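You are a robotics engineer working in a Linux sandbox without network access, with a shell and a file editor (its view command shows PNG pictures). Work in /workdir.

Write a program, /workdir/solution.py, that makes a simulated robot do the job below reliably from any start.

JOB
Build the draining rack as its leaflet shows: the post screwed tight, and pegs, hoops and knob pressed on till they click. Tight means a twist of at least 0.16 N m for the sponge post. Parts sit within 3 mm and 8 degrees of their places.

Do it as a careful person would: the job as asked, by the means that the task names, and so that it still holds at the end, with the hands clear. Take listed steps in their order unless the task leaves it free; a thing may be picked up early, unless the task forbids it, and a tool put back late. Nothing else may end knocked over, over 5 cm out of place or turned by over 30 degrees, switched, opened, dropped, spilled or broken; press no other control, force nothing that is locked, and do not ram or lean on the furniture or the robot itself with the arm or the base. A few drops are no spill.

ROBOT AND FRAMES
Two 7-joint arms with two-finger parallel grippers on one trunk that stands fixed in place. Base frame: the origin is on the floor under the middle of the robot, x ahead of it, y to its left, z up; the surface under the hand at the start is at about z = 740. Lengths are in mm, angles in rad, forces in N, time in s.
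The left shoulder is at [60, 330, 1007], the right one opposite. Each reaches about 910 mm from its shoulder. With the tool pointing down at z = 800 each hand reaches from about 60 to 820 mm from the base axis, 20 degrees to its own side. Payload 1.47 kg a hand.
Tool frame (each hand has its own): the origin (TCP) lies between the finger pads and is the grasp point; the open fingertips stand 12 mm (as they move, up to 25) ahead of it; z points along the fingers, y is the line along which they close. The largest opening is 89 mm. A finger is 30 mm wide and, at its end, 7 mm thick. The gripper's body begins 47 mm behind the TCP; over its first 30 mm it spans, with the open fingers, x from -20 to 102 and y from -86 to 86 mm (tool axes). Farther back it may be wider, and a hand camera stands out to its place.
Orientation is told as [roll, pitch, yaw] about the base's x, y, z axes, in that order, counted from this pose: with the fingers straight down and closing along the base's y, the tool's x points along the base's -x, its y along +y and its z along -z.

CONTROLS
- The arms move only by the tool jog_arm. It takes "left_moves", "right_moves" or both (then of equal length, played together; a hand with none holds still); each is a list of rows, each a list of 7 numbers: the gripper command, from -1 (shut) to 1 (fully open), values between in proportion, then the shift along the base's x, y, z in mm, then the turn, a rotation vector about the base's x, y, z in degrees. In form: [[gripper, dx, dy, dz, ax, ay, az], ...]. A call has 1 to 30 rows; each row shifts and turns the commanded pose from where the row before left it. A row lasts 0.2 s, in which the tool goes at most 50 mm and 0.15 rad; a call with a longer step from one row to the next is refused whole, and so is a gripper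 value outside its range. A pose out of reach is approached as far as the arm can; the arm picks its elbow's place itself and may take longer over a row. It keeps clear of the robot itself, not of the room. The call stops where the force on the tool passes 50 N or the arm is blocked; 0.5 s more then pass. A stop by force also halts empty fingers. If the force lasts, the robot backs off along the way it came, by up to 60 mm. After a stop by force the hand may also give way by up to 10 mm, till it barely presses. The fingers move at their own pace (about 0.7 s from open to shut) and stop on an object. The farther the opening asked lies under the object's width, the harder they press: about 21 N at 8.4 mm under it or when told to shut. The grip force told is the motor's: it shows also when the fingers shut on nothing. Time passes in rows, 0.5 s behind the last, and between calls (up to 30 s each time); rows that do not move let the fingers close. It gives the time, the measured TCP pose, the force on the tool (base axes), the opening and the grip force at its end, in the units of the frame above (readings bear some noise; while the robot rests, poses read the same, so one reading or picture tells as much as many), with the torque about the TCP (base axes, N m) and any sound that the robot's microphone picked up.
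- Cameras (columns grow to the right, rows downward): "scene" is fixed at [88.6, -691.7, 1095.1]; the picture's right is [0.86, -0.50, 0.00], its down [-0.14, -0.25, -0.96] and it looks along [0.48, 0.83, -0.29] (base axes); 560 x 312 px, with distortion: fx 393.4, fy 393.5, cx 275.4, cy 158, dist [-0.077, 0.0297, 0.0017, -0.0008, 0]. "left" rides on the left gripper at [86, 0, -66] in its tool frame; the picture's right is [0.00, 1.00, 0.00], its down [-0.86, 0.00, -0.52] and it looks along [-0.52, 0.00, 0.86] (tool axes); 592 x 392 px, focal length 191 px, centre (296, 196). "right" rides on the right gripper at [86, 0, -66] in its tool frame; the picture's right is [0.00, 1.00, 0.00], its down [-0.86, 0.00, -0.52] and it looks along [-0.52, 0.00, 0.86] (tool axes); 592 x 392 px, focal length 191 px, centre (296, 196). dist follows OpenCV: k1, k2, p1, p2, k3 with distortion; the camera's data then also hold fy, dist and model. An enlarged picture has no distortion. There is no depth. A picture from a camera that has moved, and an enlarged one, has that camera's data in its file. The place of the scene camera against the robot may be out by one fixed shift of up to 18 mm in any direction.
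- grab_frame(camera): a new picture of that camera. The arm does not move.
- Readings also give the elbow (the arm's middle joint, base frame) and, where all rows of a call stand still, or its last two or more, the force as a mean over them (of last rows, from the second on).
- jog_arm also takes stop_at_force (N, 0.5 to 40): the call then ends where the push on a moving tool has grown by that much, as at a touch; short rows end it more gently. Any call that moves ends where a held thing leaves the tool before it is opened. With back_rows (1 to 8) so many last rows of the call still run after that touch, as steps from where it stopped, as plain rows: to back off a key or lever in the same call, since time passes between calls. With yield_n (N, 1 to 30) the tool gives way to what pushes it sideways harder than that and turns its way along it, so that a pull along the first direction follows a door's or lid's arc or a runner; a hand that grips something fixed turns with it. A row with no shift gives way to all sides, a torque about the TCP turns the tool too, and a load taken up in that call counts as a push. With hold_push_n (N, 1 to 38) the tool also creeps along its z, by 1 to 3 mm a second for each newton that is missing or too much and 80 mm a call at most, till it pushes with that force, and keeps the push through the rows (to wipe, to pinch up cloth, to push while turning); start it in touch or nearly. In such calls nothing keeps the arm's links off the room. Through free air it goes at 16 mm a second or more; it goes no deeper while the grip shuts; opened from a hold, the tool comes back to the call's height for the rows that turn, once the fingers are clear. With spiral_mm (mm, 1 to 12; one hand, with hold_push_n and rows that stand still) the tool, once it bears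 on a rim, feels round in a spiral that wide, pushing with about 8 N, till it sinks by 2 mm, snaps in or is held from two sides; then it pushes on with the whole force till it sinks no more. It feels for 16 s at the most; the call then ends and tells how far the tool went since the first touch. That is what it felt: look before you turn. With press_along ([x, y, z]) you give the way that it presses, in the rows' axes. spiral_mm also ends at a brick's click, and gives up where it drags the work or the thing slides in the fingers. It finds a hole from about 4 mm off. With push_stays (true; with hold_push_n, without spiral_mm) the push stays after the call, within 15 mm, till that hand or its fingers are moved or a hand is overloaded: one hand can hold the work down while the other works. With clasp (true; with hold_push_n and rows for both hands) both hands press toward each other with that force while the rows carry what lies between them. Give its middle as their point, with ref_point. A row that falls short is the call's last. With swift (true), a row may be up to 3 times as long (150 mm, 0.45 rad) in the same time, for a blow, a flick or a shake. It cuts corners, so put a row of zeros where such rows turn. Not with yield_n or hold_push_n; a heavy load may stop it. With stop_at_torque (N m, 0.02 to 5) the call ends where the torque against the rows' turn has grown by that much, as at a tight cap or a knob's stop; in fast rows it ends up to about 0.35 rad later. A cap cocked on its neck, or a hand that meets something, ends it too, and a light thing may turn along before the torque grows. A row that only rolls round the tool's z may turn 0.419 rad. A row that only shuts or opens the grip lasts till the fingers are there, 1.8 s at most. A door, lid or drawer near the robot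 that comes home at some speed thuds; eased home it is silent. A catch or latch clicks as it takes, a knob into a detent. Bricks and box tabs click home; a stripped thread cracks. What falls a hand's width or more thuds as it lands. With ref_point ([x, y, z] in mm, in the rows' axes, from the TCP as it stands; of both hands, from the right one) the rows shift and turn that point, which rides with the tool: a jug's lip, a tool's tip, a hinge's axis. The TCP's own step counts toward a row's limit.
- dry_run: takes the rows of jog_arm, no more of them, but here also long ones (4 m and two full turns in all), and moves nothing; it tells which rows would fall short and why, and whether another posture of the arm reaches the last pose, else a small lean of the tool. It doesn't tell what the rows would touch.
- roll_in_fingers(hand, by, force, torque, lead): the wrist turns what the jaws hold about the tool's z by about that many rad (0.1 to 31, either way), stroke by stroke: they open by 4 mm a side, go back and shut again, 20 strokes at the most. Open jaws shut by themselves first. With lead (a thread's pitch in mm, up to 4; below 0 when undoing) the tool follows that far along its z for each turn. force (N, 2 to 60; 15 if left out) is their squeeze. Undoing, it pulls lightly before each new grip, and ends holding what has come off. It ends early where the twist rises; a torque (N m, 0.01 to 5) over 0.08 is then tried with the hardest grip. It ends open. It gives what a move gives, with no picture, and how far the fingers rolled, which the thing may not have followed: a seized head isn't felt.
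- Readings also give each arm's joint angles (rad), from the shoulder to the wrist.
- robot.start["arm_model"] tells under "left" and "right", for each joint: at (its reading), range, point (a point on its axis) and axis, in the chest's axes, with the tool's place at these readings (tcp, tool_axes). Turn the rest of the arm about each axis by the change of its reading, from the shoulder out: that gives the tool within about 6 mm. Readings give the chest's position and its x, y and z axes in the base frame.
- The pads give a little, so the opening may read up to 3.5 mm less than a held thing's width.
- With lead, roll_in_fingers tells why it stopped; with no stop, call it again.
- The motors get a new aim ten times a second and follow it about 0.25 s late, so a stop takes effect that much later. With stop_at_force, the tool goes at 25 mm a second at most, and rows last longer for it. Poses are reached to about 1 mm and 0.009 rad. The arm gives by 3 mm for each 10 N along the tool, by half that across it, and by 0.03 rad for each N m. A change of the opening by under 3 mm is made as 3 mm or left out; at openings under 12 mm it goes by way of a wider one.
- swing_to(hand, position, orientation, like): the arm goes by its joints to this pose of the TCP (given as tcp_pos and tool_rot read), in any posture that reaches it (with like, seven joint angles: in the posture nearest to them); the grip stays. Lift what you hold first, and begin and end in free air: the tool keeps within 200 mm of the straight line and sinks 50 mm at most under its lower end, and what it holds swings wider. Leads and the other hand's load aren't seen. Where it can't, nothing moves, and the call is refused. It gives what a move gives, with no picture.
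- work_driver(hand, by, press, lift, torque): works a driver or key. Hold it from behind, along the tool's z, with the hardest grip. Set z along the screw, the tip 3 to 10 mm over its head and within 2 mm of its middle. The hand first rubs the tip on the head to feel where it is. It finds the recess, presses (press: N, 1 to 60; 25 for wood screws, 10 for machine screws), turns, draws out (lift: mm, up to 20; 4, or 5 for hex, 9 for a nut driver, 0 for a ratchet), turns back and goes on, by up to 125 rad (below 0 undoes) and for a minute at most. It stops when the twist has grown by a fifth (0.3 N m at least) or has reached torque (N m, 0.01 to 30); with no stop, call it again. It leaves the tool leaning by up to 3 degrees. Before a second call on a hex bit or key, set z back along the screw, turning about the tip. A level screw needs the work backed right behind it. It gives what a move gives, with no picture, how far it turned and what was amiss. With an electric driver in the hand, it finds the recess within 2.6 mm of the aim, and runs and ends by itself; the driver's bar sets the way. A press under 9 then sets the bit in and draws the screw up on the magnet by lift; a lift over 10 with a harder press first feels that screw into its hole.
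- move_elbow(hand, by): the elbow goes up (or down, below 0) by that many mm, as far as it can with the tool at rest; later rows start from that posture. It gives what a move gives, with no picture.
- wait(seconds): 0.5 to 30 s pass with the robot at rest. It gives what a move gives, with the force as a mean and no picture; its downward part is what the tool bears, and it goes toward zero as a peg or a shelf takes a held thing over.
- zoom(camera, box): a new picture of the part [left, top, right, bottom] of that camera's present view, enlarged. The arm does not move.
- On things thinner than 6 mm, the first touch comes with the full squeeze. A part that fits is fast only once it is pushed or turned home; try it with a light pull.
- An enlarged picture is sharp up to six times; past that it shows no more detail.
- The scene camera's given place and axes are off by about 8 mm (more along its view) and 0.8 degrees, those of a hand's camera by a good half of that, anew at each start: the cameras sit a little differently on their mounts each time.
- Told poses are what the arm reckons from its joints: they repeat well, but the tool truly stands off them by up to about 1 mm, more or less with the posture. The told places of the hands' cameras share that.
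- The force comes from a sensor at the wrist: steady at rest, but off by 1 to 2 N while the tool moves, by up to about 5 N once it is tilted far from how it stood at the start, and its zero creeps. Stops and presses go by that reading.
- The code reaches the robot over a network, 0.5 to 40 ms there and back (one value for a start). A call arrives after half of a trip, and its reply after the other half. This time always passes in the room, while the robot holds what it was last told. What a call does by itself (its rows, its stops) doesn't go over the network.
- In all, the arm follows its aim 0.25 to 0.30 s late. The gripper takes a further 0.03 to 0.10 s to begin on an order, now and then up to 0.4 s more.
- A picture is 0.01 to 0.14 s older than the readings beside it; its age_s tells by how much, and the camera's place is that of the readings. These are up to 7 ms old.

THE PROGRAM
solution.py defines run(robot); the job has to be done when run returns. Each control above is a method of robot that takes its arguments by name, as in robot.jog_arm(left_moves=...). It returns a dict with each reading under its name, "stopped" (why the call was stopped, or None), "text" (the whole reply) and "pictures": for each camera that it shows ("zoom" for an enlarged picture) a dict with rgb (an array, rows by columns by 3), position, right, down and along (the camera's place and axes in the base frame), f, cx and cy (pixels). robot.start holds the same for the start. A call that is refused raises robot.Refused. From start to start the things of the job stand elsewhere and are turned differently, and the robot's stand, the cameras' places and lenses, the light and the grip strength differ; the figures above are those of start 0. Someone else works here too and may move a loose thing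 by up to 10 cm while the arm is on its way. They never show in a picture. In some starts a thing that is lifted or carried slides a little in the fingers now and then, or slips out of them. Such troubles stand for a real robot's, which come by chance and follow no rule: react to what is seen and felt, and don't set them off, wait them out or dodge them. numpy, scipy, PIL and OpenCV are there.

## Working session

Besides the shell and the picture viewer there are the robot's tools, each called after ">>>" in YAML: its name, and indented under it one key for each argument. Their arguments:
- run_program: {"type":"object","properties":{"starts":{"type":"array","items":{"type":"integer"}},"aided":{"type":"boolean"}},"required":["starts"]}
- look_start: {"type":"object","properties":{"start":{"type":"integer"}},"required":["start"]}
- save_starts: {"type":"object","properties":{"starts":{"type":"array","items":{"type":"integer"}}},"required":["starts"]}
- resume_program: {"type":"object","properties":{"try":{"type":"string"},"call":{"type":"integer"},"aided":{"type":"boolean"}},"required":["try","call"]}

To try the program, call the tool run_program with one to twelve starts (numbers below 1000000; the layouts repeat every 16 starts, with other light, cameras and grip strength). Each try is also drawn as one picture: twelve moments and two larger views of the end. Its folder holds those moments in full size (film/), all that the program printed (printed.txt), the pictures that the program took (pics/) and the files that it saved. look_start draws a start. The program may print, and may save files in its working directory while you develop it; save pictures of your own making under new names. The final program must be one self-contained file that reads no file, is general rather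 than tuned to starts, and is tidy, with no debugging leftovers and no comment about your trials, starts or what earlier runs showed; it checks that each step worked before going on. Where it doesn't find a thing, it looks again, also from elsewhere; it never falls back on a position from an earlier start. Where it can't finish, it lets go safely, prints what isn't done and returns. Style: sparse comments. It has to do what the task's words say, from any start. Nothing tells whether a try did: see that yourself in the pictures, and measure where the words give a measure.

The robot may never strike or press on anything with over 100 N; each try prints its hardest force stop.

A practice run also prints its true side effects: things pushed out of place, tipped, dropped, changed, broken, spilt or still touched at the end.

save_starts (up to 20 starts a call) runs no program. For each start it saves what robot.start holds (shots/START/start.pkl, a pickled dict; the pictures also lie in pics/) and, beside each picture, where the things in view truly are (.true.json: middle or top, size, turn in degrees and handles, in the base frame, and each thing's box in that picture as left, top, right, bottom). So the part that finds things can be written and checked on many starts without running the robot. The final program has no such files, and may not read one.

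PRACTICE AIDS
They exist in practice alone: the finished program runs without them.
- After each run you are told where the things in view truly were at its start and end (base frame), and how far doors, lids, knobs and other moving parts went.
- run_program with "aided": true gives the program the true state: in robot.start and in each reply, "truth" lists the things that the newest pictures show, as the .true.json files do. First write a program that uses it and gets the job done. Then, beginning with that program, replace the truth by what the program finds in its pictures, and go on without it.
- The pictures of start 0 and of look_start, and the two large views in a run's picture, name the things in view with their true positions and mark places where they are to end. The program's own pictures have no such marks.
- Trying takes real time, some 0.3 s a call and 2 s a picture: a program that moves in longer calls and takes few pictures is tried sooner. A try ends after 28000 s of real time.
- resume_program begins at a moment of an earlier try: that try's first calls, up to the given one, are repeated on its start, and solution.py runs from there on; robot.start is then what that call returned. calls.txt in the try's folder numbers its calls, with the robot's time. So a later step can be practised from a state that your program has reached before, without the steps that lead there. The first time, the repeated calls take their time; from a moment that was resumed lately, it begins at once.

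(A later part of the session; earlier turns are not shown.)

View /tmp/m.png

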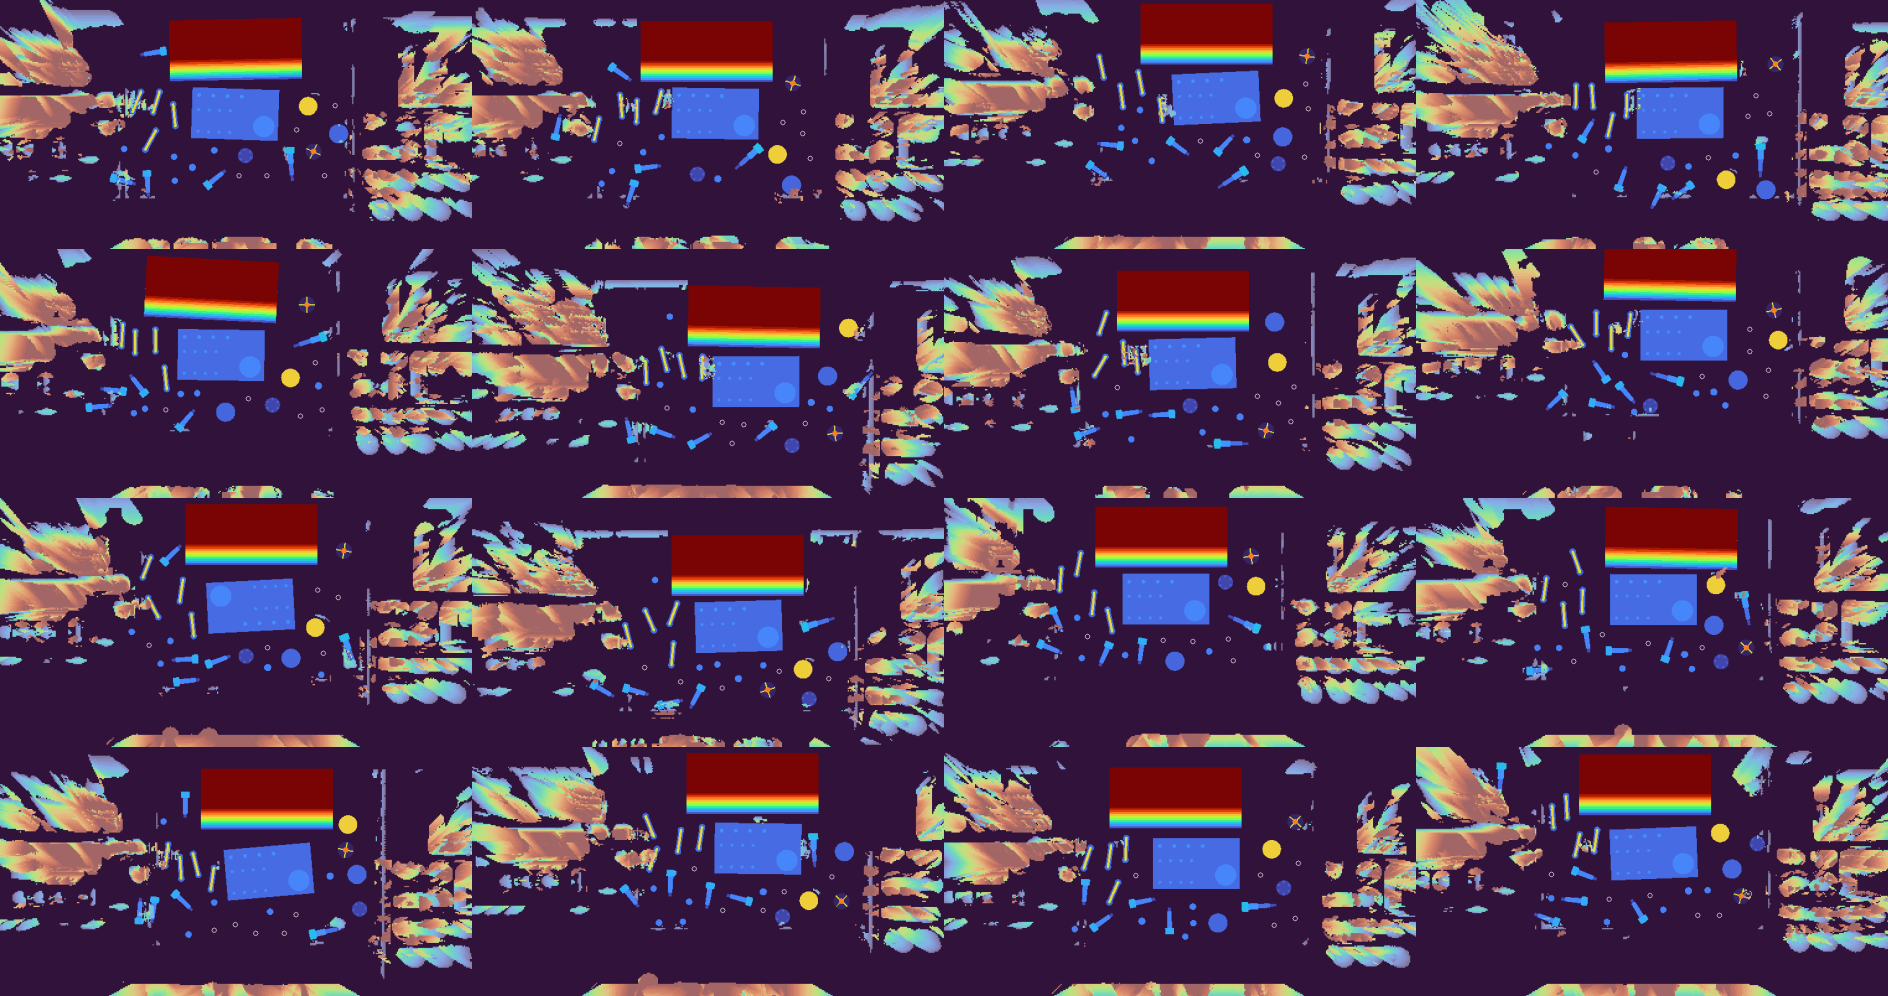

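```bash
cd /workdir; wc -l src/*.py; cat src/a_math.py src/b_shapes.py src/c_arm.py
```

```text
   81 src/a_math.py
  122 src/b_shapes.py
  123 src/c_arm.py
  159 src/d_vision.py
  170 src/e_find.py
   77 src/f_terrain.py
  732 total
"""Builds the draining rack. Lengths are in mm; poses are 4x4 matrices in the robot's base frame."""
from dataclasses import dataclass
from functools import lru_cache

import cv2
import numpy as np
from scipy.spatial import ConvexHull
from scipy.spatial.transform import Rotation

TABLE = 740.0
X, Y, Z = np.eye(3)
DOWN = np.diag([-1.0, 1.0, -1.0])
inv = np.linalg.inv
norm = np.linalg.norm


class Trouble(Exception):
    """A step did not work out."""


# ---------------------------------------------------------------- poses

def frame(rotation, position):
    rotation = np.asarray(rotation, float)
    pose = np.zeros(rotation.shape[:-2] + (4, 4))
    pose[..., :3, :3], pose[..., :3, 3], pose[..., 3, 3] = rotation, position, 1
    return pose


def shift(x=0.0, y=0.0, z=0.0):
    return frame(np.eye(3), (x, y, z))


def spin(vector):
    return Rotation.from_rotvec(vector).as_matrix()


def turn(axis, degrees):
    return frame(spin(np.multiply.outer(np.radians(degrees), axis)), 0)


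def nudge(six):
    return frame(spin(six[3:]), six[:3])


def apply(pose, points):
    return points @ np.swapaxes(pose[..., :3, :3], -1, -2) + (pose[..., None, :3, 3] if np.ndim(points) > 1 else pose[..., :3, 3])


def unit(vector):
    return vector / np.maximum(norm(vector, axis=-1, keepdims=True), 1e-9)


def turn_between(a, b):
    return Rotation.from_matrix(b[..., :3, :3] @ np.swapaxes(a[..., :3, :3], -1, -2)).as_rotvec()


def angle_between(a, b):
    return np.degrees(np.arccos(np.clip(np.sum(a * b, -1), -1, 1)))


def wrap(angle, period=2 * np.pi):
    return (angle + period / 2) % period - period / 2


def split(pose):
    """A tool pose as position, lean from straight down (two numbers) and twist."""
    along = pose[..., :3, 2]
    axis = np.cross(-Z, along)
    lean = unit(axis) * np.arctan2(norm(axis, axis=-1), -along[..., 2])[..., None]
    rest = spin(-lean) @ pose[..., :3, :3] @ DOWN
    twist = np.arctan2(rest[..., 1, 0], rest[..., 0, 0])
    return np.concatenate([pose[..., :3, 3], lean[..., :2], twist[..., None]], -1)


def join(six):
    flat = np.reshape(six, (-1, 6))
    rotation = spin(flat[:, 3:] * [1, 1, 0]) @ spin(flat[:, 3:] * Z) @ DOWN
    return frame(rotation, flat[:, :3]).reshape(np.shape(six)[:-1] + (4, 4))


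# ---------------------------------------------------------------- shapes: lists of convex solids, each given by its corners

def lathe(bottom, top, radius, top_radius=None, x=0.0, y=0.0, sides=36):
    angles = np.arange(sides) * 2 * np.pi / sides
    ring = np.c_[np.cos(angles), np.sin(angles), np.zeros(sides)] * (1 + (np.pi / sides) ** 2 / 3)
    return np.vstack([ring * radius + (x, y, bottom), ring * (top_radius or radius) + (x, y, top)])


def box(xs, ys, zs):
    return np.array([(x, y, z) for x in xs for y in ys for z in zs], float)


def rod(start, end, radius):
    along = unit(np.subtract(end, start, dtype=float))
    across = unit(np.cross(along, X if abs(along[0]) < 0.9 else Y))
    pose = frame(np.array([across, np.cross(along, across), along]).T, start)
    return apply(pose, lathe(0, norm(np.subtract(end, start)), radius, sides=20))


def placed(pose, solids):
    return [apply(pose, solid) for solid in solids]


def fingertip(opening):
    return np.sqrt(55 ** 2 - (35.47 - (89 - opening) / 2) ** 2) - 30.04


def finger_solids(opening):
    tip, inner = fingertip(opening) - 0.55, opening / 2 + 0.4
    pad = [(side * (12.85 + 2.7 * np.cos(a)), z + way * 2.7 * np.sin(a))
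           for side in (-1, 1) for way, z in ((1, tip - 2.7), (-1, tip - 36.3)) for a in np.linspace(0, np.pi / 2, 4)]
    return ([np.array([(x, side * y, z) for x, z in pad for y in (inner, inner + 6.6)]) for side in (-1, 1)]
            + [box((-7.6, 7.6), (side * (inner + 2), side * (inner + 13.4)), (tip - 36, tip - 11)) for side in (-1, 1)])


def gripper_solids(opening):
    tip, inner = fingertip(opening), opening / 2
    solids = finger_solids(opening) + [np.vstack([box((-22, 22), (-51, 51), [-42]), box((-37, 37), (-51, 51), (-85, -150))])]
    for side in (-1, 1):
        solids.append(np.vstack([box((-18, 18), (side * (inner + 3), side * (inner + 25)), [tip - 42]),
                                 box((-18, 18), (side * 15, side * (inner + 46)), (tip - 66, tip - 86))]))
    return solids


WRIST = [box((78, 106), (-14, 14), (-94, -62)), rod((92, 0, -78), (37, 0, -122), 8), box((-56, -33), (-20, 20), (-117, -80)),
         lathe(-290, -150, 46, sides=16)]

PEG_STUDS = [(x, 57) for x in (-118, -72, -26, 20)]
HOOP_STUDS = [(x, -25) for x in (-118, -84, -50, -16)]
POST_STUD, RING = (94, 51), (94, -37)
FLOOR = 12.0
TRAY = box((-139, 139), (-81, 81), (0, 16))
STUD_TOPS = ([lathe(23.3, 23.4, 5, None, x, y, 24) for x, y in PEG_STUDS]
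             + [lathe(21.9, 22, 4, None, x, y + side, 24) for x, y in HOOP_STUDS for side in (-35, 35)])
RING_TOP = [lathe(21.1, 21.2, 33.5, None, *RING, 60)]
LEAFLET_LEAN = np.radians(29)


def hoop_solids():
    arch = [(0, 15 + 20 * np.cos(a), 55 + 20 * np.sin(a)) for a in np.linspace(0, np.pi / 2, 5)]
    line = [(0, 35, 15), *arch, *[(0, -y, z) for _, y, z in arch[::-1]], (0, -35, 15)]
    return ([lathe(0, 15.5, 9.6, y=y) for y in (-35, 35)] + [rod((0, -35, 7.7), (0, 35, 7.7), 7.5)]
            + [rod(a, b, 2.9) for a, b in zip(line, line[1:])])


def six_pins():
    return [lathe(9.3, 14.3, 2.6, None, 19.2 * np.cos(a), 19.2 * np.sin(a), 16) for a in np.arange(6) * np.pi / 3]


def vanes(bottom, top):
    return [box((-24.5, 24.5), (-1, 1), (bottom, top)), box((-1, 1), (-24.5, 24.5), (bottom, top))]


@dataclass(eq=False)
class Kind:
    """A kind of part. Its frame lies in the middle of its underside, z up as it is fitted."""
    name: str
    colour: str
    solids: list
    tilts: tuple            # how it can rest on the table: degrees about its y axis, the usual way first
    folds: int = 0          # how many turns about z look alike; 0 if it is round
    marks: list = None      # details that show its turn

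    def rest(self, tilt):
        corners = apply(turn(Y, tilt), np.vstack(self.solids))
        return shift(-(corners[:, 0].min() + corners[:, 0].max()) / 2, 0, TABLE - corners[:, 2].min()) @ turn(Y, tilt)

    def turns(self, tilt, step):
        if tilt % 180:
            return np.arange(0, 360, step)
        return np.arange(0, 360 / self.folds, step) if self.folds else np.zeros(1)


BASE = Kind("base", "grey", [TRAY], (0,), 2)
PEG = Kind("cup peg", "green", [lathe(0, 16, 13.4), lathe(16, 70, 7.4, 6.1), lathe(70, 82, 4)], (97.7, 0))
TIP = Kind("peg tip", "red", [lathe(0, 16.7, 9.4), lathe(16.7, 20.5, 9.4, 7.2)], (0, 90, 180))
HOOP = Kind("plate hoop", "blue", hoop_solids(), (0, 95.6), 2)
POST = Kind("sponge post", "steel", [lathe(0, 17, 15), lathe(17, 49.4, 9), lathe(49.4, 88, 6.2), lathe(88, 108, 3.5)], (97.2, 0))
DISH = Kind("sponge dish", "orange", [lathe(0, 15, 30, sides=60)], (0, 180))
HANGER = Kind("brush hanger", "yellow", [lathe(0, 9.3, 23.4, sides=60), *six_pins()], (0, 180), 6, six_pins())
KNOB = Kind("knob", "black", [lathe(0, 20, 10.5)], (0, 90))
BEAKER = Kind("cutlery beaker", "blue", [lathe(0, 80, 29, sides=60)], (0, 90))
DIVIDER = Kind("cutlery divider", "green", [lathe(0, 3, 25, sides=60), *vanes(3, 75), lathe(75, 96, 7.75)], (0, 90), 4, vanes(74, 75))
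LEAFLET = Kind("leaflet", "white", [box((z * np.tan(LEAFLET_LEAN) - 4, 190), (-212, 212), (0, z + 12)) for z in range(0, 250, 12)], (0,))
KIT = {BEAKER: 1, DIVIDER: 1, HOOP: 4, PEG: 4, TIP: 4, DISH: 1, HANGER: 1, KNOB: 1, POST: 1}


@dataclass(eq=False)
class Part:
    kind: Kind
    pose: np.ndarray

    @property
    def solids(self):
        return placed(self.pose, self.kind.solids)

    @property
    def middle(self):
        corners = np.vstack(self.solids)
        return (corners.min(0) + corners.max(0)) / 2


# ---------------------------------------------------------------- the arms

ROW_SHIFT, ROW_TURN = 46.0, 0.14
LENS = frame(np.array([[0, 1, 0], [-0.856, 0, -0.517], [-0.517, 0, 0.856]]).T, (86, 0, -66))


class Arm:
    def __init__(self, robot, readings, side):
        self.robot, self.readings, self.side = robot, readings, side
        self.outward = 1 if side == "left" else -1
        model = robot.start["arm_model"][side]
        chest = frame(np.array(readings["chest axes"]).T, readings["chest position"])
        self.zero, self.limits = np.array(model["at"]), np.array(model["range"])
        self.pivots = apply(chest, np.array(model["point"]))
        self.axes = unit(np.array(model["axis"]) @ chest[:3, :3].T)
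        self.tool = chest @ frame(np.array(model["tool_axes"]).T, model["tcp"])
        self.asked = 89.0
        self.stand, self.jaws, self.mount = np.eye(4), np.eye(4), np.eye(4)
        self.white = np.full(3, 200.0)
        self.heard = ""

    def read(self, name):
        return np.array(self.readings[f"{self.side}_{name}"], float)

    @property
    def told(self):
        return frame(Rotation.from_euler("xyz", self.read("tool_rot")).as_matrix() @ DOWN, self.read("tcp_pos"))

    @property
    def pose(self):
        return self.stand @ self.told @ self.jaws

    @property
    def opening(self):
        return float(self.read("grip_width"))

    def forward(self, joints):
        """Tool pose, joint axes and joint places for a batch of joint angles."""
        chain, axes, pivots = np.tile(np.eye(4), (len(joints), 1, 1)), [], []
        for axis, pivot, angle in zip(self.axes, self.pivots, (joints - self.zero).T):
            axes.append(chain[:, :3, :3] @ axis)
            pivots.append(apply(chain, pivot))
            rotation = spin(np.outer(angle, axis))
            chain = chain @ frame(rotation, pivot - rotation @ pivot)
        return chain @ self.tool, np.stack(axes, 1), np.stack(pivots, 1)

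    def follow(self, paths, joints):
        """Joint angles at the ends of a batch of paths, and the least room (rad) left to a joint's limit."""
        joints = np.broadcast_to(joints, (len(paths), 7)).copy()
        room = np.full(len(paths), np.inf)
        for step in range(paths.shape[1]):
            goal = paths[:, step]
            for _ in range(3):
                pose, axes, pivots = self.forward(joints)
                error = np.hstack([(goal - pose)[:, :3, 3] / 300, turn_between(pose, goal)])
                jacobian = np.dstack([np.cross(axes, pose[:, None, :3, 3] - pivots) / 300, axes])
                gain = jacobian.transpose(0, 2, 1) @ jacobian + 1e-3 * np.eye(6)
                joints += np.clip((jacobian @ np.linalg.solve(gain, error[..., None]))[..., 0], -0.5, 0.5)
            if step >= paths.shape[1] // 4:
                left = np.minimum(joints - self.limits[:, 0], self.limits[:, 1] - joints).min(1)
                stretch = (647 - norm(pivots[:, 4] - pivots[:, 0], axis=1)) / 60
                room = np.minimum(room, np.where(norm(error, axis=1) > 0.02, -1, np.minimum(left, stretch)))
        return joints, room

    def course(self, start, goals, joints):
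        """The change from a pose to goal poses, twisting the way round that the last joint allows."""
        a, b = split(start), split(goals)
        change = b - a
        bearing = [np.arctan2(*(apply(p, -150 * Z) - self.pivots[0])[..., 1::-1].T) for p in (start, goals)]
        roll = joints[..., 6] * self.outward
        change[..., 5] = wrap(roll + change[..., 5] - bearing[1] + bearing[0]) - roll + bearing[1] - bearing[0]
        return a, change

    def reaches(self, goals, start=None, joints=None):
        if start is None:
            start, joints = self.pose, self.read("joint angles")
        a, change = self.course(start, goals, joints)
        return self.follow(join(a[..., None, :] + change[:, None] * np.linspace(0, 1, 11)[1:, None]), joints)

    def line(self, goal, rows=1):
        a, change = self.course(self.pose, goal, self.read("joint angles"))
        angle = np.hypot(norm(change[3:5]), change[5])
        rows = int(np.ceil(max(rows, norm(change[:3]) / ROW_SHIFT, 1.1 * angle / ROW_TURN)))
        return join(a + change * np.linspace(0, 1, rows + 1)[:, None])

    def rows(self, path):
        path = path @ inv(self.jaws)
        steps = np.hstack([np.diff(path[:, :3, 3], axis=0), np.degrees(turn_between(path[:-1], path[1:]))])
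        return [[self.asked / 44.5 - 1, *step] for step in steps.tolist()]

    def call(self, name, **arguments):
        try:
            reply = getattr(self.robot, name)(**arguments)
        except self.robot.Refused as refusal:
            raise Trouble(f"{name} was refused: {refusal}") from None
        self.readings.update(reply)
        self.heard += str(reply.get("heard") or "")
        return reply

    def jog(self, rows, **options):
        """Plays rows and tells why they were stopped, if they were."""
        for first in range(0, len(rows), 30):
            stopped = self.call("jog_arm", **{f"{self.side}_moves": rows[first:first + 30]}, **options)["stopped"]
            if stopped:
                return stopped
        return None

    def move(self, goal, rows=1, **options):
        return self.jog(self.rows(self.line(goal, rows)), **options)

    def grip(self, opening):
        self.asked = float(np.clip(opening, 0, 89))
        self.move(self.pose)


def move_both(arms, goals):
    count = max(len(arm.line(goal)) - 1 for arm, goal in zip(arms, goals))
    rows = {f"{arm.side}_moves": arm.rows(arm.line(goal, count)) for arm, goal in zip(arms, goals)}
    for first in range(0, count, 30):
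        if arms[0].call("jog_arm", **{name: moves[first:first + 30] for name, moves in rows.items()})["stopped"]:
            return
```

```bash
cd /workdir; cat src/d_vision.py src/e_find.py src/f_terrain.py
```

```text
# ---------------------------------------------------------------- pictures

EDGE_WEIGHTS = {"green": (-1, 1, 0), "red": (1, -1, 0), "orange": (1, -0.5, -0.5), "yellow": (0.5, 0.5, -1), "blue": (-1, 0, 1),
                "grey": (-0.3, -0.4, -0.2), "black": (-0.3, -0.4, -0.2), "white": (0.3, 0.4, 0.2)}
HUES = {"red": (1.2, -0.17), "orange": (0.58, -0.6), "yellow": (0.12, -0.8), "green": (-0.46, -0.8), "blue": (-0.33, 0.5)}


def ramp(value, zero, one):
    return np.clip((value - zero) / (one - zero), 0, 1)


class View:
    """A picture from a hand's camera."""

    def __init__(self, arm, picture):
        self.arm, self.rgb = arm, picture["rgb"]
        self.f, self.centre = picture["f"], np.array([picture["cx"], picture["cy"]]) - 0.5
        u, _, v = np.linalg.svd(np.array([picture["right"], picture["down"], picture["along"]]).T)
        self.told = frame(u @ v, picture["position"])
        self.told_tool, self.opening = arm.told, arm.opening
        self.smooth = cv2.GaussianBlur(self.rgb.astype(np.float32), (0, 0), 0.7)

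    @property
    def pose(self):
        return self.arm.stand @ self.told @ self.arm.mount

    @property
    def tool(self):
        return self.arm.stand @ self.told_tool @ self.arm.jaws

    def pixels(self, points):
        return points[..., :2] / np.maximum(points[..., 2:], 5) * self.f + self.centre

    def project(self, points):
        return self.pixels(apply(inv(self.pose), points))

    def contains(self, pixels, border=3):
        return ((pixels > border) & (pixels < np.array(self.rgb.shape[1::-1]) - 1 - border)).all(-1)

    def cover(self, solids, grow=0):
        """The pixels that these solids cover."""
        mask, to_camera = np.zeros(self.rgb.shape[:2], np.uint8), inv(self.pose)
        for solid in solids:
            corners = apply(to_camera, solid)
            if corners[:, 2].max() > 5:
                cv2.fillConvexPoly(mask, cv2.convexHull(np.round(self.pixels(corners) * 8).astype(np.int32)), 1, shift=3)
        return cv2.dilate(mask, disc(grow))

    def hand(self):
        return self.cover(placed(self.tool, gripper_solids(self.opening)), 2 + self.f / 100)

    def shows(self, colour):
        """How much each pixel looks like this colour, from 0 to 1; "thing" is whatever is not table, floor or wall."""
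        rgb = self.smooth / np.float32(self.arm.white) + 0.03
        light, chroma = rgb.mean(2), np.log(rgb[..., ::2] / rgb[..., 1:2])
        depth = norm(chroma, axis=2)

        def hue(nominal, tolerance):
            return ramp(angle_between(unit(chroma), unit(np.array(nominal))), tolerance + 10, tolerance)

        if colour in HUES:
            return hue(HUES[colour], 25 if colour == "blue" else 10) * ramp(depth / norm(HUES[colour]), 0.2, 0.5)
        if colour in ("grey", "black"):
            return (ramp(light, 0.8, 0.68) if colour == "grey" else ramp(light, 0.65, 0.45)) * ramp(depth, 0.5, 0.3)
        ground = cv2.medianBlur(np.uint8(np.clip(light * 150, 0, 255)), 2 * int(self.f / 20) + 1) / 150
        grain = ramp(cv2.GaussianBlur(abs(light - ground) / (ground + 0.05), (0, 0), self.f / 160), 0.02, 0.08)
        if colour == "steel":
            return grain * ramp(cv2.dilate(depth, disc(2)), 0.35, 0.22) * ramp(cv2.GaussianBlur(light, (0, 0), 2), 0.5, 0.65)
        return np.maximum(ramp(light, 0.6, 0.45), np.maximum(grain, ramp(depth, 0.2, 0.35)) * (1 - hue((0.5, -0.85), 15) * ramp(depth, 0.1, 0.2)))


def disc(radius):
    return cv2.getStructuringElement(cv2.MORPH_ELLIPSE, (2 * int(radius) + 1,) * 2)


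def sample(image, pixels):
    pixels = np.float32(pixels).reshape(len(pixels), -1, 2)
    return cv2.remap(image, pixels[..., 0], pixels[..., 1], cv2.INTER_LINEAR, borderMode=cv2.BORDER_REPLICATE)


class Outline:
    """The outline of some solids in one view. place(x) gives their pose for the parameters x of a fit."""

    def __init__(self, view, solids, colour, place, hidden=None, error=0.15):
        self.view, self.solids, self.place, self.error = view, solids, place, error
        self.hidden = view.hand() if hidden is None else hidden
        self.image = view.smooth @ np.float32(EDGE_WEIGHTS[colour]) if colour in EDGE_WEIGHTS else view.smooth

    def to_camera(self, x):
        return inv(self.view.pose) @ self.place(x)

    def trace(self, x):
        """Points on the visible outline, their pixels and the outward normals there."""
        view, to_camera = self.view, self.to_camera(x)
        self.scale = view.f / max(apply(to_camera, np.mean([s.mean(0) for s in self.solids], 0))[2], 50)
        points, normals, union = [], [], np.zeros(view.rgb.shape[:2], np.uint8)
        for solid in self.solids:
            pixels = view.pixels(apply(to_camera, solid))
            order = cv2.convexHull(np.float32(pixels), returnPoints=False)[:, 0]
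            cv2.fillConvexPoly(union, np.round(pixels[order] * 8).astype(np.int32), 1, shift=3)
            order = np.r_[order, order[0]]
            sides = np.diff(pixels[order], axis=0)
            length = np.r_[0, np.cumsum(norm(sides, axis=1))]
            at = np.linspace(0, length[-1], int(np.clip(length[-1] / max(2, self.scale), 6, 300)), endpoint=False) + 1e-3
            points.append(np.stack([np.interp(at, length, column) for column in solid[order].T], 1))
            normals.append(unit(sides[np.searchsorted(length[:-1], at) - 1][:, ::-1] * (1, -1)))
        points, normals = np.vstack(points), np.vstack(normals)
        pixels = view.pixels(apply(to_camera, points))
        seen = (view.contains(pixels) & (sample(union, np.round(pixels + 1.6 * normals))[:, 0] == 0)
                & (sample(self.hidden, np.round(pixels))[:, 0] == 0))
        return points[seen], pixels[seen], normals[seen]

    def match(self, x, reach):
        """Looks for an edge within reach (mm) of each outline point."""
        self.points, pixels, self.normals = self.trace(x)
        self.edges, self.strength = pixels, np.zeros(len(pixels))
        if not len(pixels):
            return
        reach = max(2, round(reach * self.scale))
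        steps = np.arange(-reach - 1, reach + 1.1, 0.5)
        values = sample(self.image, pixels[:, None] + self.normals[:, None] * steps[:, None])
        drop, steps = values[:, :-4] - values[:, 4:], steps[2:-2]
        if drop.ndim == 3:
            drop = norm(drop, axis=2) / 2
        best = np.argmax(drop * np.exp(-0.5 * (steps / reach) ** 2), 1).clip(1, len(steps) - 2)
        before, self.strength, after = (drop[np.arange(len(best)), best + k] for k in (-1, 0, 1))
        peak = np.clip(0.5 * (before - after) / np.minimum(before - 2 * self.strength + after, -1e-6), -1, 1)
        self.edges = pixels + self.normals * (steps[best] + 0.5 * peak)[:, None]

    def misfit(self, x):
        pixels = self.view.pixels(apply(self.to_camera(x), self.points))
        return ((pixels - self.edges) * self.normals).sum(1) / self.scale

    def agrees(self, x):
        return (self.strength > 5) & (abs(self.misfit(x)) < max(0.5, 0.8 / self.scale))


def fit(outlines, spread, reaches=(4, 2, 1)):
    """Parameters, each expected within its spread of zero, that lay the outlines on edges; and the share that lies on one."""
    spread, x = np.array(spread, float), np.zeros(len(spread))
    for reach in reaches:
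        for outline in outlines:
            outline.match(x * spread, reach)

        def misfit(x):
            return np.concatenate([outline.misfit(x * spread) for outline in outlines])

        trust = np.concatenate([np.clip(o.strength / 10 - 0.3, 0, 1) / (len(o.points) + 15) / o.error ** 2 for o in outlines])
        now = misfit(x)
        slope = np.array([misfit(x + 0.01 * e) - now for e in np.eye(len(x))]).T / 0.01
        step = np.zeros(len(x))
        for width in reach / np.array([1, 2, 3, 4, 4, 4]):
            weight = trust / (1 + ((now + slope @ step) / width) ** 2) ** 2
            step = -np.linalg.solve(slope.T * weight @ slope + np.eye(len(x)), slope.T @ (weight * now) + x)
        x = x + step
    agree = np.concatenate([outline.agrees(x * spread) for outline in outlines])
    return x * spread, agree.sum() / (len(agree) + 4)


# ---------------------------------------------------------------- finding things

CELL = 4.0


def volume(views, colour, low, high, layers, hidden):
    """For each cell above a patch of table: how much the views show the colour there, and the weight of those that see it."""
    size = tuple(int(n) for n in (np.subtract(high, low)[::-1] // CELL + 1))
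    total = np.zeros((layers, size[1], size[0], 2), np.float32)
    for view, mask in zip(views, hidden):
        seen = np.float32(mask == 0)
        image = np.dstack([np.float32(view.shows(colour)) * seen, seen])
        lens = np.array([[view.f, 0, view.centre[0]], [0, view.f, view.centre[1]], [0, 0, 1]]) @ inv(view.pose)[:3]
        for layer in range(layers):
            plane = np.array([[0, CELL, low[0]], [CELL, 0, low[1]], [0, 0, TABLE + (layer + 0.5) * CELL], [0, 0, 1]])
            total[layer] += cv2.warpPerspective(image, lens @ plane, size, flags=cv2.INTER_LINEAR | cv2.WARP_INVERSE_MAP)
    return total[..., 0] / (total[..., 1] + 0.05), total[..., 1]


def probes(solids):
    """Points inside some solids on the table, and points on the table around them."""
    shares = (0.94, 0.8) if np.ptp(solids[0][:, 0]) > 200 else (0.65, 0.3)
    inside = np.vstack([s.mean(0) + share * (s[::len(s) // 10 * 2 + 1] - s.mean(0)) for s in solids for share in shares])
    print_ = np.zeros((400, 400), np.uint8)
    for solid in solids:
        if solid[:, 2].min() < TABLE + 20:
            cv2.fillConvexPoly(print_, cv2.convexHull(np.int32(solid[:, :2] + 200)), 1)
    around = cv2.findContours(cv2.dilate(print_, disc(9)), cv2.RETR_EXTERNAL, cv2.CHAIN_APPROX_NONE)[0][0][:, 0] - 200
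    around = around[::len(around) // 24]
    return inside, np.c_[around, np.full(len(around), TABLE + 5)]


def guesses(kind, tilts, views, hidden, low, high):
    """Poses at which the pictures show this kind's colour and shape, the best first."""
    margin = 170 if kind is BASE else 70
    low, high = np.subtract(low, margin), np.add(high, margin)
    layers = int(max(apply(kind.rest(tilt), np.vstack(kind.solids))[:, 2].max() for tilt in tilts) - TABLE) // int(CELL) + 2
    filled, _ = volume(views, kind.colour, low, high, layers, hidden)
    edge = int(margin // CELL)
    cells = np.argwhere(filled[:4, edge:-edge, edge:-edge].max(0) > 0.3) + edge
    found = []
    for tilt in tilts if len(cells) else ():
        shapes = probes(placed(kind.rest(tilt), kind.solids))
        poses = turn(Z, kind.turns(tilt, 4 if kind is BASE else 10))
        scores = []
        for pose in poses:
            steps = [np.int32(np.round((apply(pose, points) - (0, 0, TABLE + CELL / 2)) / CELL)) for points in shapes]
            inside, around = (filled[s[:, 2].clip(0), cells[:, :1] + s[:, 0], cells[:, 1:] + s[:, 1]].mean(1) for s in steps)
            scores.append(inside - 0.8 * around)
        best, score = np.argmax(scores, 0), np.max(scores, 0)
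        while score.max() > 0.25:
            k = score.argmax()
            found.append((score[k], shift(*(low + cells[k] * CELL)) @ poses[best[k]] @ kind.rest(tilt)))
            score[norm(cells - cells[k], axis=1) * CELL < (100 if kind is BASE else 18)] = 0
    return sorted(found, key=lambda guess: -guess[0])


def on_table(pose, centre):
    return lambda x: shift(*centre[:2]) @ nudge([x[0], x[1], 0, 0, 0, x[2]]) @ shift(*-centre[:2]) @ pose


def refine(part, views, hidden, reaches=(6, 4, 2, 1)):
    """The part's pose as its outline shows it, and the share of the outline that agrees."""
    place = on_table(part.pose, part.middle)
    round_ = not part.kind.folds and part.pose[2, 2] ** 2 > 0.9
    x, quality = fit([Outline(view, part.kind.solids, part.kind.colour, place, mask) for view, mask in zip(views, hidden)],
                     (6, 6, 1e-6 if round_ else 0.15), reaches)
    return place(x), quality


def screens(views, part, others):
    """For each view, the pixels in which the hand or another part may hide this part's outline."""
    masks = []
    for view in views:
        eye = view.pose[:3, 3]
        front = [o for o in others if o.kind is not BASE and (o.kind.colour == part.kind.colour or norm(o.middle - eye) < norm(part.middle - eye) + 10)]
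        masks.append(view.hand() | view.cover([solid for other in front for solid in other.solids], 1 + view.f / 150))
    return masks


def overlap(a, b):
    corners = [np.vstack([s for s in part.solids])[:, :2] for part in (a, b)]
    return cv2.intersectConvexConvex(*(cv2.convexHull(np.float32(c)) for c in corners))[0] > 60


def locate(kind, views, low, high, others, count=1, tilts=None):
    """Up to count parts of a kind that lie within a patch of table, apart from the other parts."""
    hidden = [view.hand() for view in views]
    fits = []
    for score, pose in guesses(kind, tilts or kind.tilts[:1], views, hidden, low, high):
        part = Part(kind, pose)
        if len(fits) < 2 * count + 4 and not any(overlap(part, other) for other in others):
            part.pose, quality = refine(part, views, screens(views, part, others))
            fits.append((score, quality, part))
    found = []
    for score, quality, part in sorted(fits, key=lambda f: -f[0] - f[1]):
        part.score = score, quality
        if not any(overlap(part, other) for other in others + found):
            found.append(part)
    return found


def find_base(views, low, high):
    """The base's pose to within some millimetres; its ring and studs tell which way round it lies."""
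    hidden = [view.hand() for view in views]
    fits = []
    for _, pose in guesses(BASE, (0,), views, hidden, low, high)[:3]:
        for way in (0, 180):
            places, quality = [], 0
            for view, mask in zip(views, hidden):
                place = on_table(pose @ turn(Z, way), pose[:3, 3])
                x, share = fit([Outline(view, [TRAY], "grey", place, mask), Outline(view, STUD_TOPS + RING_TOP, "white", place, mask)],
                               (10, 10, 0.05), (14, 8, 4, 2))
                places.append(x)
                quality += share / len(views)
            fits.append((quality, place(np.median(places, 0))))
    return max(fits, key=lambda f: f[0], default=(0, None))


def find_leaflet(views, base):
    """The leaflet leans behind the base: on its plane the prints in all views fall together."""
    across, up = np.meshgrid(np.arange(-270, 271, 3.0), np.arange(3, 130, 3.0))
    sheet = np.stack([up * np.sin(LEAFLET_LEAN), across, up * np.cos(LEAFLET_LEAN)], -1)
    images = [np.dstack([np.log(view.smooth.mean(2) + 10), np.float32(view.hand() == 0)]) for view in views]

    def agreement(pose):
        prints = []
        for view, image in zip(views, images):
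            pixels = view.project(apply(pose, sheet))
            light, free = np.moveaxis(sample(image, pixels), 2, 0)
            prints.append(np.tanh(10 * (light - cv2.GaussianBlur(light, (0, 0), 2))) * free * view.contains(pixels, 8))
        return (np.sum(prints, 0) ** 2 - np.sum(np.square(prints), 0)).mean(0)

    pose = shift(base[0, 3] + 125, base[1, 3], TABLE)
    for steps in ([shift(x) for x in range(-60, 121, 4)], turn(Z, np.arange(-8, 8.1)), [shift(x) for x in range(-6, 7, 2)]):
        pose = max((pose @ step for step in steps), key=lambda pose: agreement(pose).sum())
    columns = agreement(pose)
    columns = np.convolve(np.minimum(columns, np.median(columns) / 2), np.ones(131), "same")
    return pose @ shift(y=np.mean(across[0, columns > 0.985 * columns.max()]))


def calibrate(arm, views, base):
    """Finds how the camera and the jaws sit on this hand. Gives the base's pose as this arm sees it."""
    for reaches in ((12, 8, 5), (4, 3, 2, 1)):
        def seen_from(view, pose):
            return lambda x: view.pose @ inv(nudge(x[:6])) @ inv(view.pose) @ pose(x)

        def tray(x, start=base):
            return shift(*x[9:12]) @ start @ turn(Z, x[12])

        outlines = []
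        for view in views:
            root = view.cover(placed(view.tool, [box((-20, 20), (-90, 90), (-60, fingertip(view.opening) - 33))]))
            jaws = seen_from(view, lambda x, tool=view.tool: tool @ shift(*x[6:9]))
            outlines += [Outline(view, finger_solids(view.opening), "black", jaws, root, 0.2),
                         Outline(view, STUD_TOPS + RING_TOP, "white", seen_from(view, tray), None, 0.25)]
            if reaches[0] > 10:
                outlines.append(Outline(view, [TRAY], "grey", seen_from(view, tray), None, 1))
        x, quality = fit(outlines, [5] * 3 + [0.012] * 3 + [0.6] * 3 + [8, 8, 0.5, 2], reaches)
        base, arm.mount, arm.jaws = tray(x), arm.mount @ nudge(x[:6]), arm.jaws @ shift(*x[6:9])
    return base, quality


def table_colour(views):
    spots = np.array([(x, y, TABLE) for x in range(450, 760, 10) for y in range(-300, 300, 10)])
    colours = np.vstack([sample(view.smooth, pixels[view.contains(pixels)])[:, 0] for view in views for pixels in [view.project(spots)]])
    order = np.argsort(colours.sum(1))
    return np.median(colours[order[int(0.55 * len(order)):int(0.9 * len(order))]], 0)


# ---------------------------------------------------------------- what is in the way

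MAP_LOW, MAP_HIGH, MAP_STEP = np.array([200.0, -760.0]), np.array([1000.0, 760.0]), 2.0
MARGINS = (2, 5, 9, 15, 22)


def clutter_map(views, parts):
    """Heights of the things that are no part of the job: the space that no view shows to be empty."""
    solids = [solid for part in parts for solid in part.solids]
    filled, weight = volume(views, "thing", MAP_LOW, MAP_HIGH, 32, [view.hand() | view.cover(solids, 3) for view in views])
    solid = np.logical_and.accumulate(cv2.blur(np.uint8((filled > 0.8) & (weight > 1.5)).transpose(1, 2, 0) * 9, (3, 3))[..., :2] > 2, 2)[..., -1]
    full = (filled > 0.8) & (weight > 1.5) & (cv2.dilate(np.uint8(solid), disc(5)) > 0)
    heights = np.uint8((full * np.arange(1, 33)[:, None, None]).max(0) * CELL)
    return cv2.resize(heights, None, fx=CELL / MAP_STEP, fy=CELL / MAP_STEP, interpolation=cv2.INTER_NEAREST)


def skin(solids, spacing):
    """Points spread over the faces of some solids."""
    points = []
    for solid in solids:
        for corners in solid[ConvexHull(solid).simplices]:
            count = int(norm(corners - corners[[1, 2, 0]], axis=1).max() / spacing * 1.5) + 1
            i, j = np.triu_indices(count + 1)
            points.append(np.c_[i, j - i, count - j] @ corners / count)
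    points = np.vstack(points)
    points = points[np.argsort(-norm(points - points.mean(0), axis=1))]
    return points[np.unique(np.round(points / spacing), axis=0, return_index=True)[1]]


@lru_cache(None)
def hand_skin(*openings):
    """Points on the fingers and on the rest of the hand, at these openings."""
    return (skin([s for opening in openings for s in finger_solids(opening)], 4),
            skin(gripper_solids(max(openings))[4:] + WRIST, 11))


class Terrain:
    """A map of heights above the table."""

    def __init__(self, clutter, parts):
        solids = [solid for part in parts for solid in part.solids]
        solids += [solid for part in parts if part.kind is BASE for solid in placed(part.pose, STUD_TOPS + RING_TOP)]
        top = np.zeros_like(clutter)
        for solid in sorted(solids, key=lambda s: s[:, 2].max()):
            corners = np.int32(np.round((solid[:, :2] - MAP_LOW)[:, ::-1] / MAP_STEP * 8))
            cv2.fillConvexPoly(top, cv2.convexHull(corners), int(np.clip(round(solid[:, 2].max() - TABLE), 0, 255)), shift=3)
        self.top = np.maximum(top, clutter)
        self.grown = {margin: cv2.dilate(self.top, disc(margin / MAP_STEP)) for margin in MARGINS}
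        self.grown["wrist"] = cv2.dilate(self.grown[22], np.ones((43, 43), np.uint8))

    def depth(self, points, margin):
        """How far the deepest point lies under the top of whatever is within the margin of it."""
        cells = np.int32((points[..., :2] - MAP_LOW) / MAP_STEP + 0.5).clip(0, np.array(self.top.shape) - 1)
        return (self.grown[margin][cells[..., 0], cells[..., 1]] + (TABLE - points[..., 2])).max(-1)

    def crowding(self, arm, poses, openings):
        """A cost for each tool pose that grows as the room around the hand shrinks; infinite if it would touch."""
        fingers, body = (apply(poses, points) for points in hand_skin(*openings))
        cost = np.where(self.depth(arm.wrist(poses)[:, None], "wrist") < -52, 0, np.inf)
        for near, wide, price in zip(MARGINS, MARGINS[1:], (np.inf, 2.0, 0.6, 0.25)):
            cost += np.where((self.depth(fingers, near) > -0.5) | (self.depth(body, wide) > -near - 2), price, 0)
        return cost

    def free_spots(self, near, count):
        """Places on the table with room around them, the roomiest and nearest first."""
        room = cv2.distanceTransform(np.uint8(self.top == 0), cv2.DIST_L2, 3) * MAP_STEP
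        places = np.moveaxis(np.indices(room.shape), 0, -1) * MAP_STEP + MAP_LOW
        away = places - near
        score = np.where((away[..., 0] > -200) & (away[..., 0] < 60) & (abs(away[..., 1]) < 330),
                         np.minimum(room, 75) - 0.04 * norm(away + (150, 0), axis=2), -np.inf)
        spots = []
        for _ in range(count):
            spots.append(places[np.unravel_index(score.argmax(), score.shape)])
            score[norm(places - spots[-1], axis=2) < 70] = -np.inf
        return spots
```

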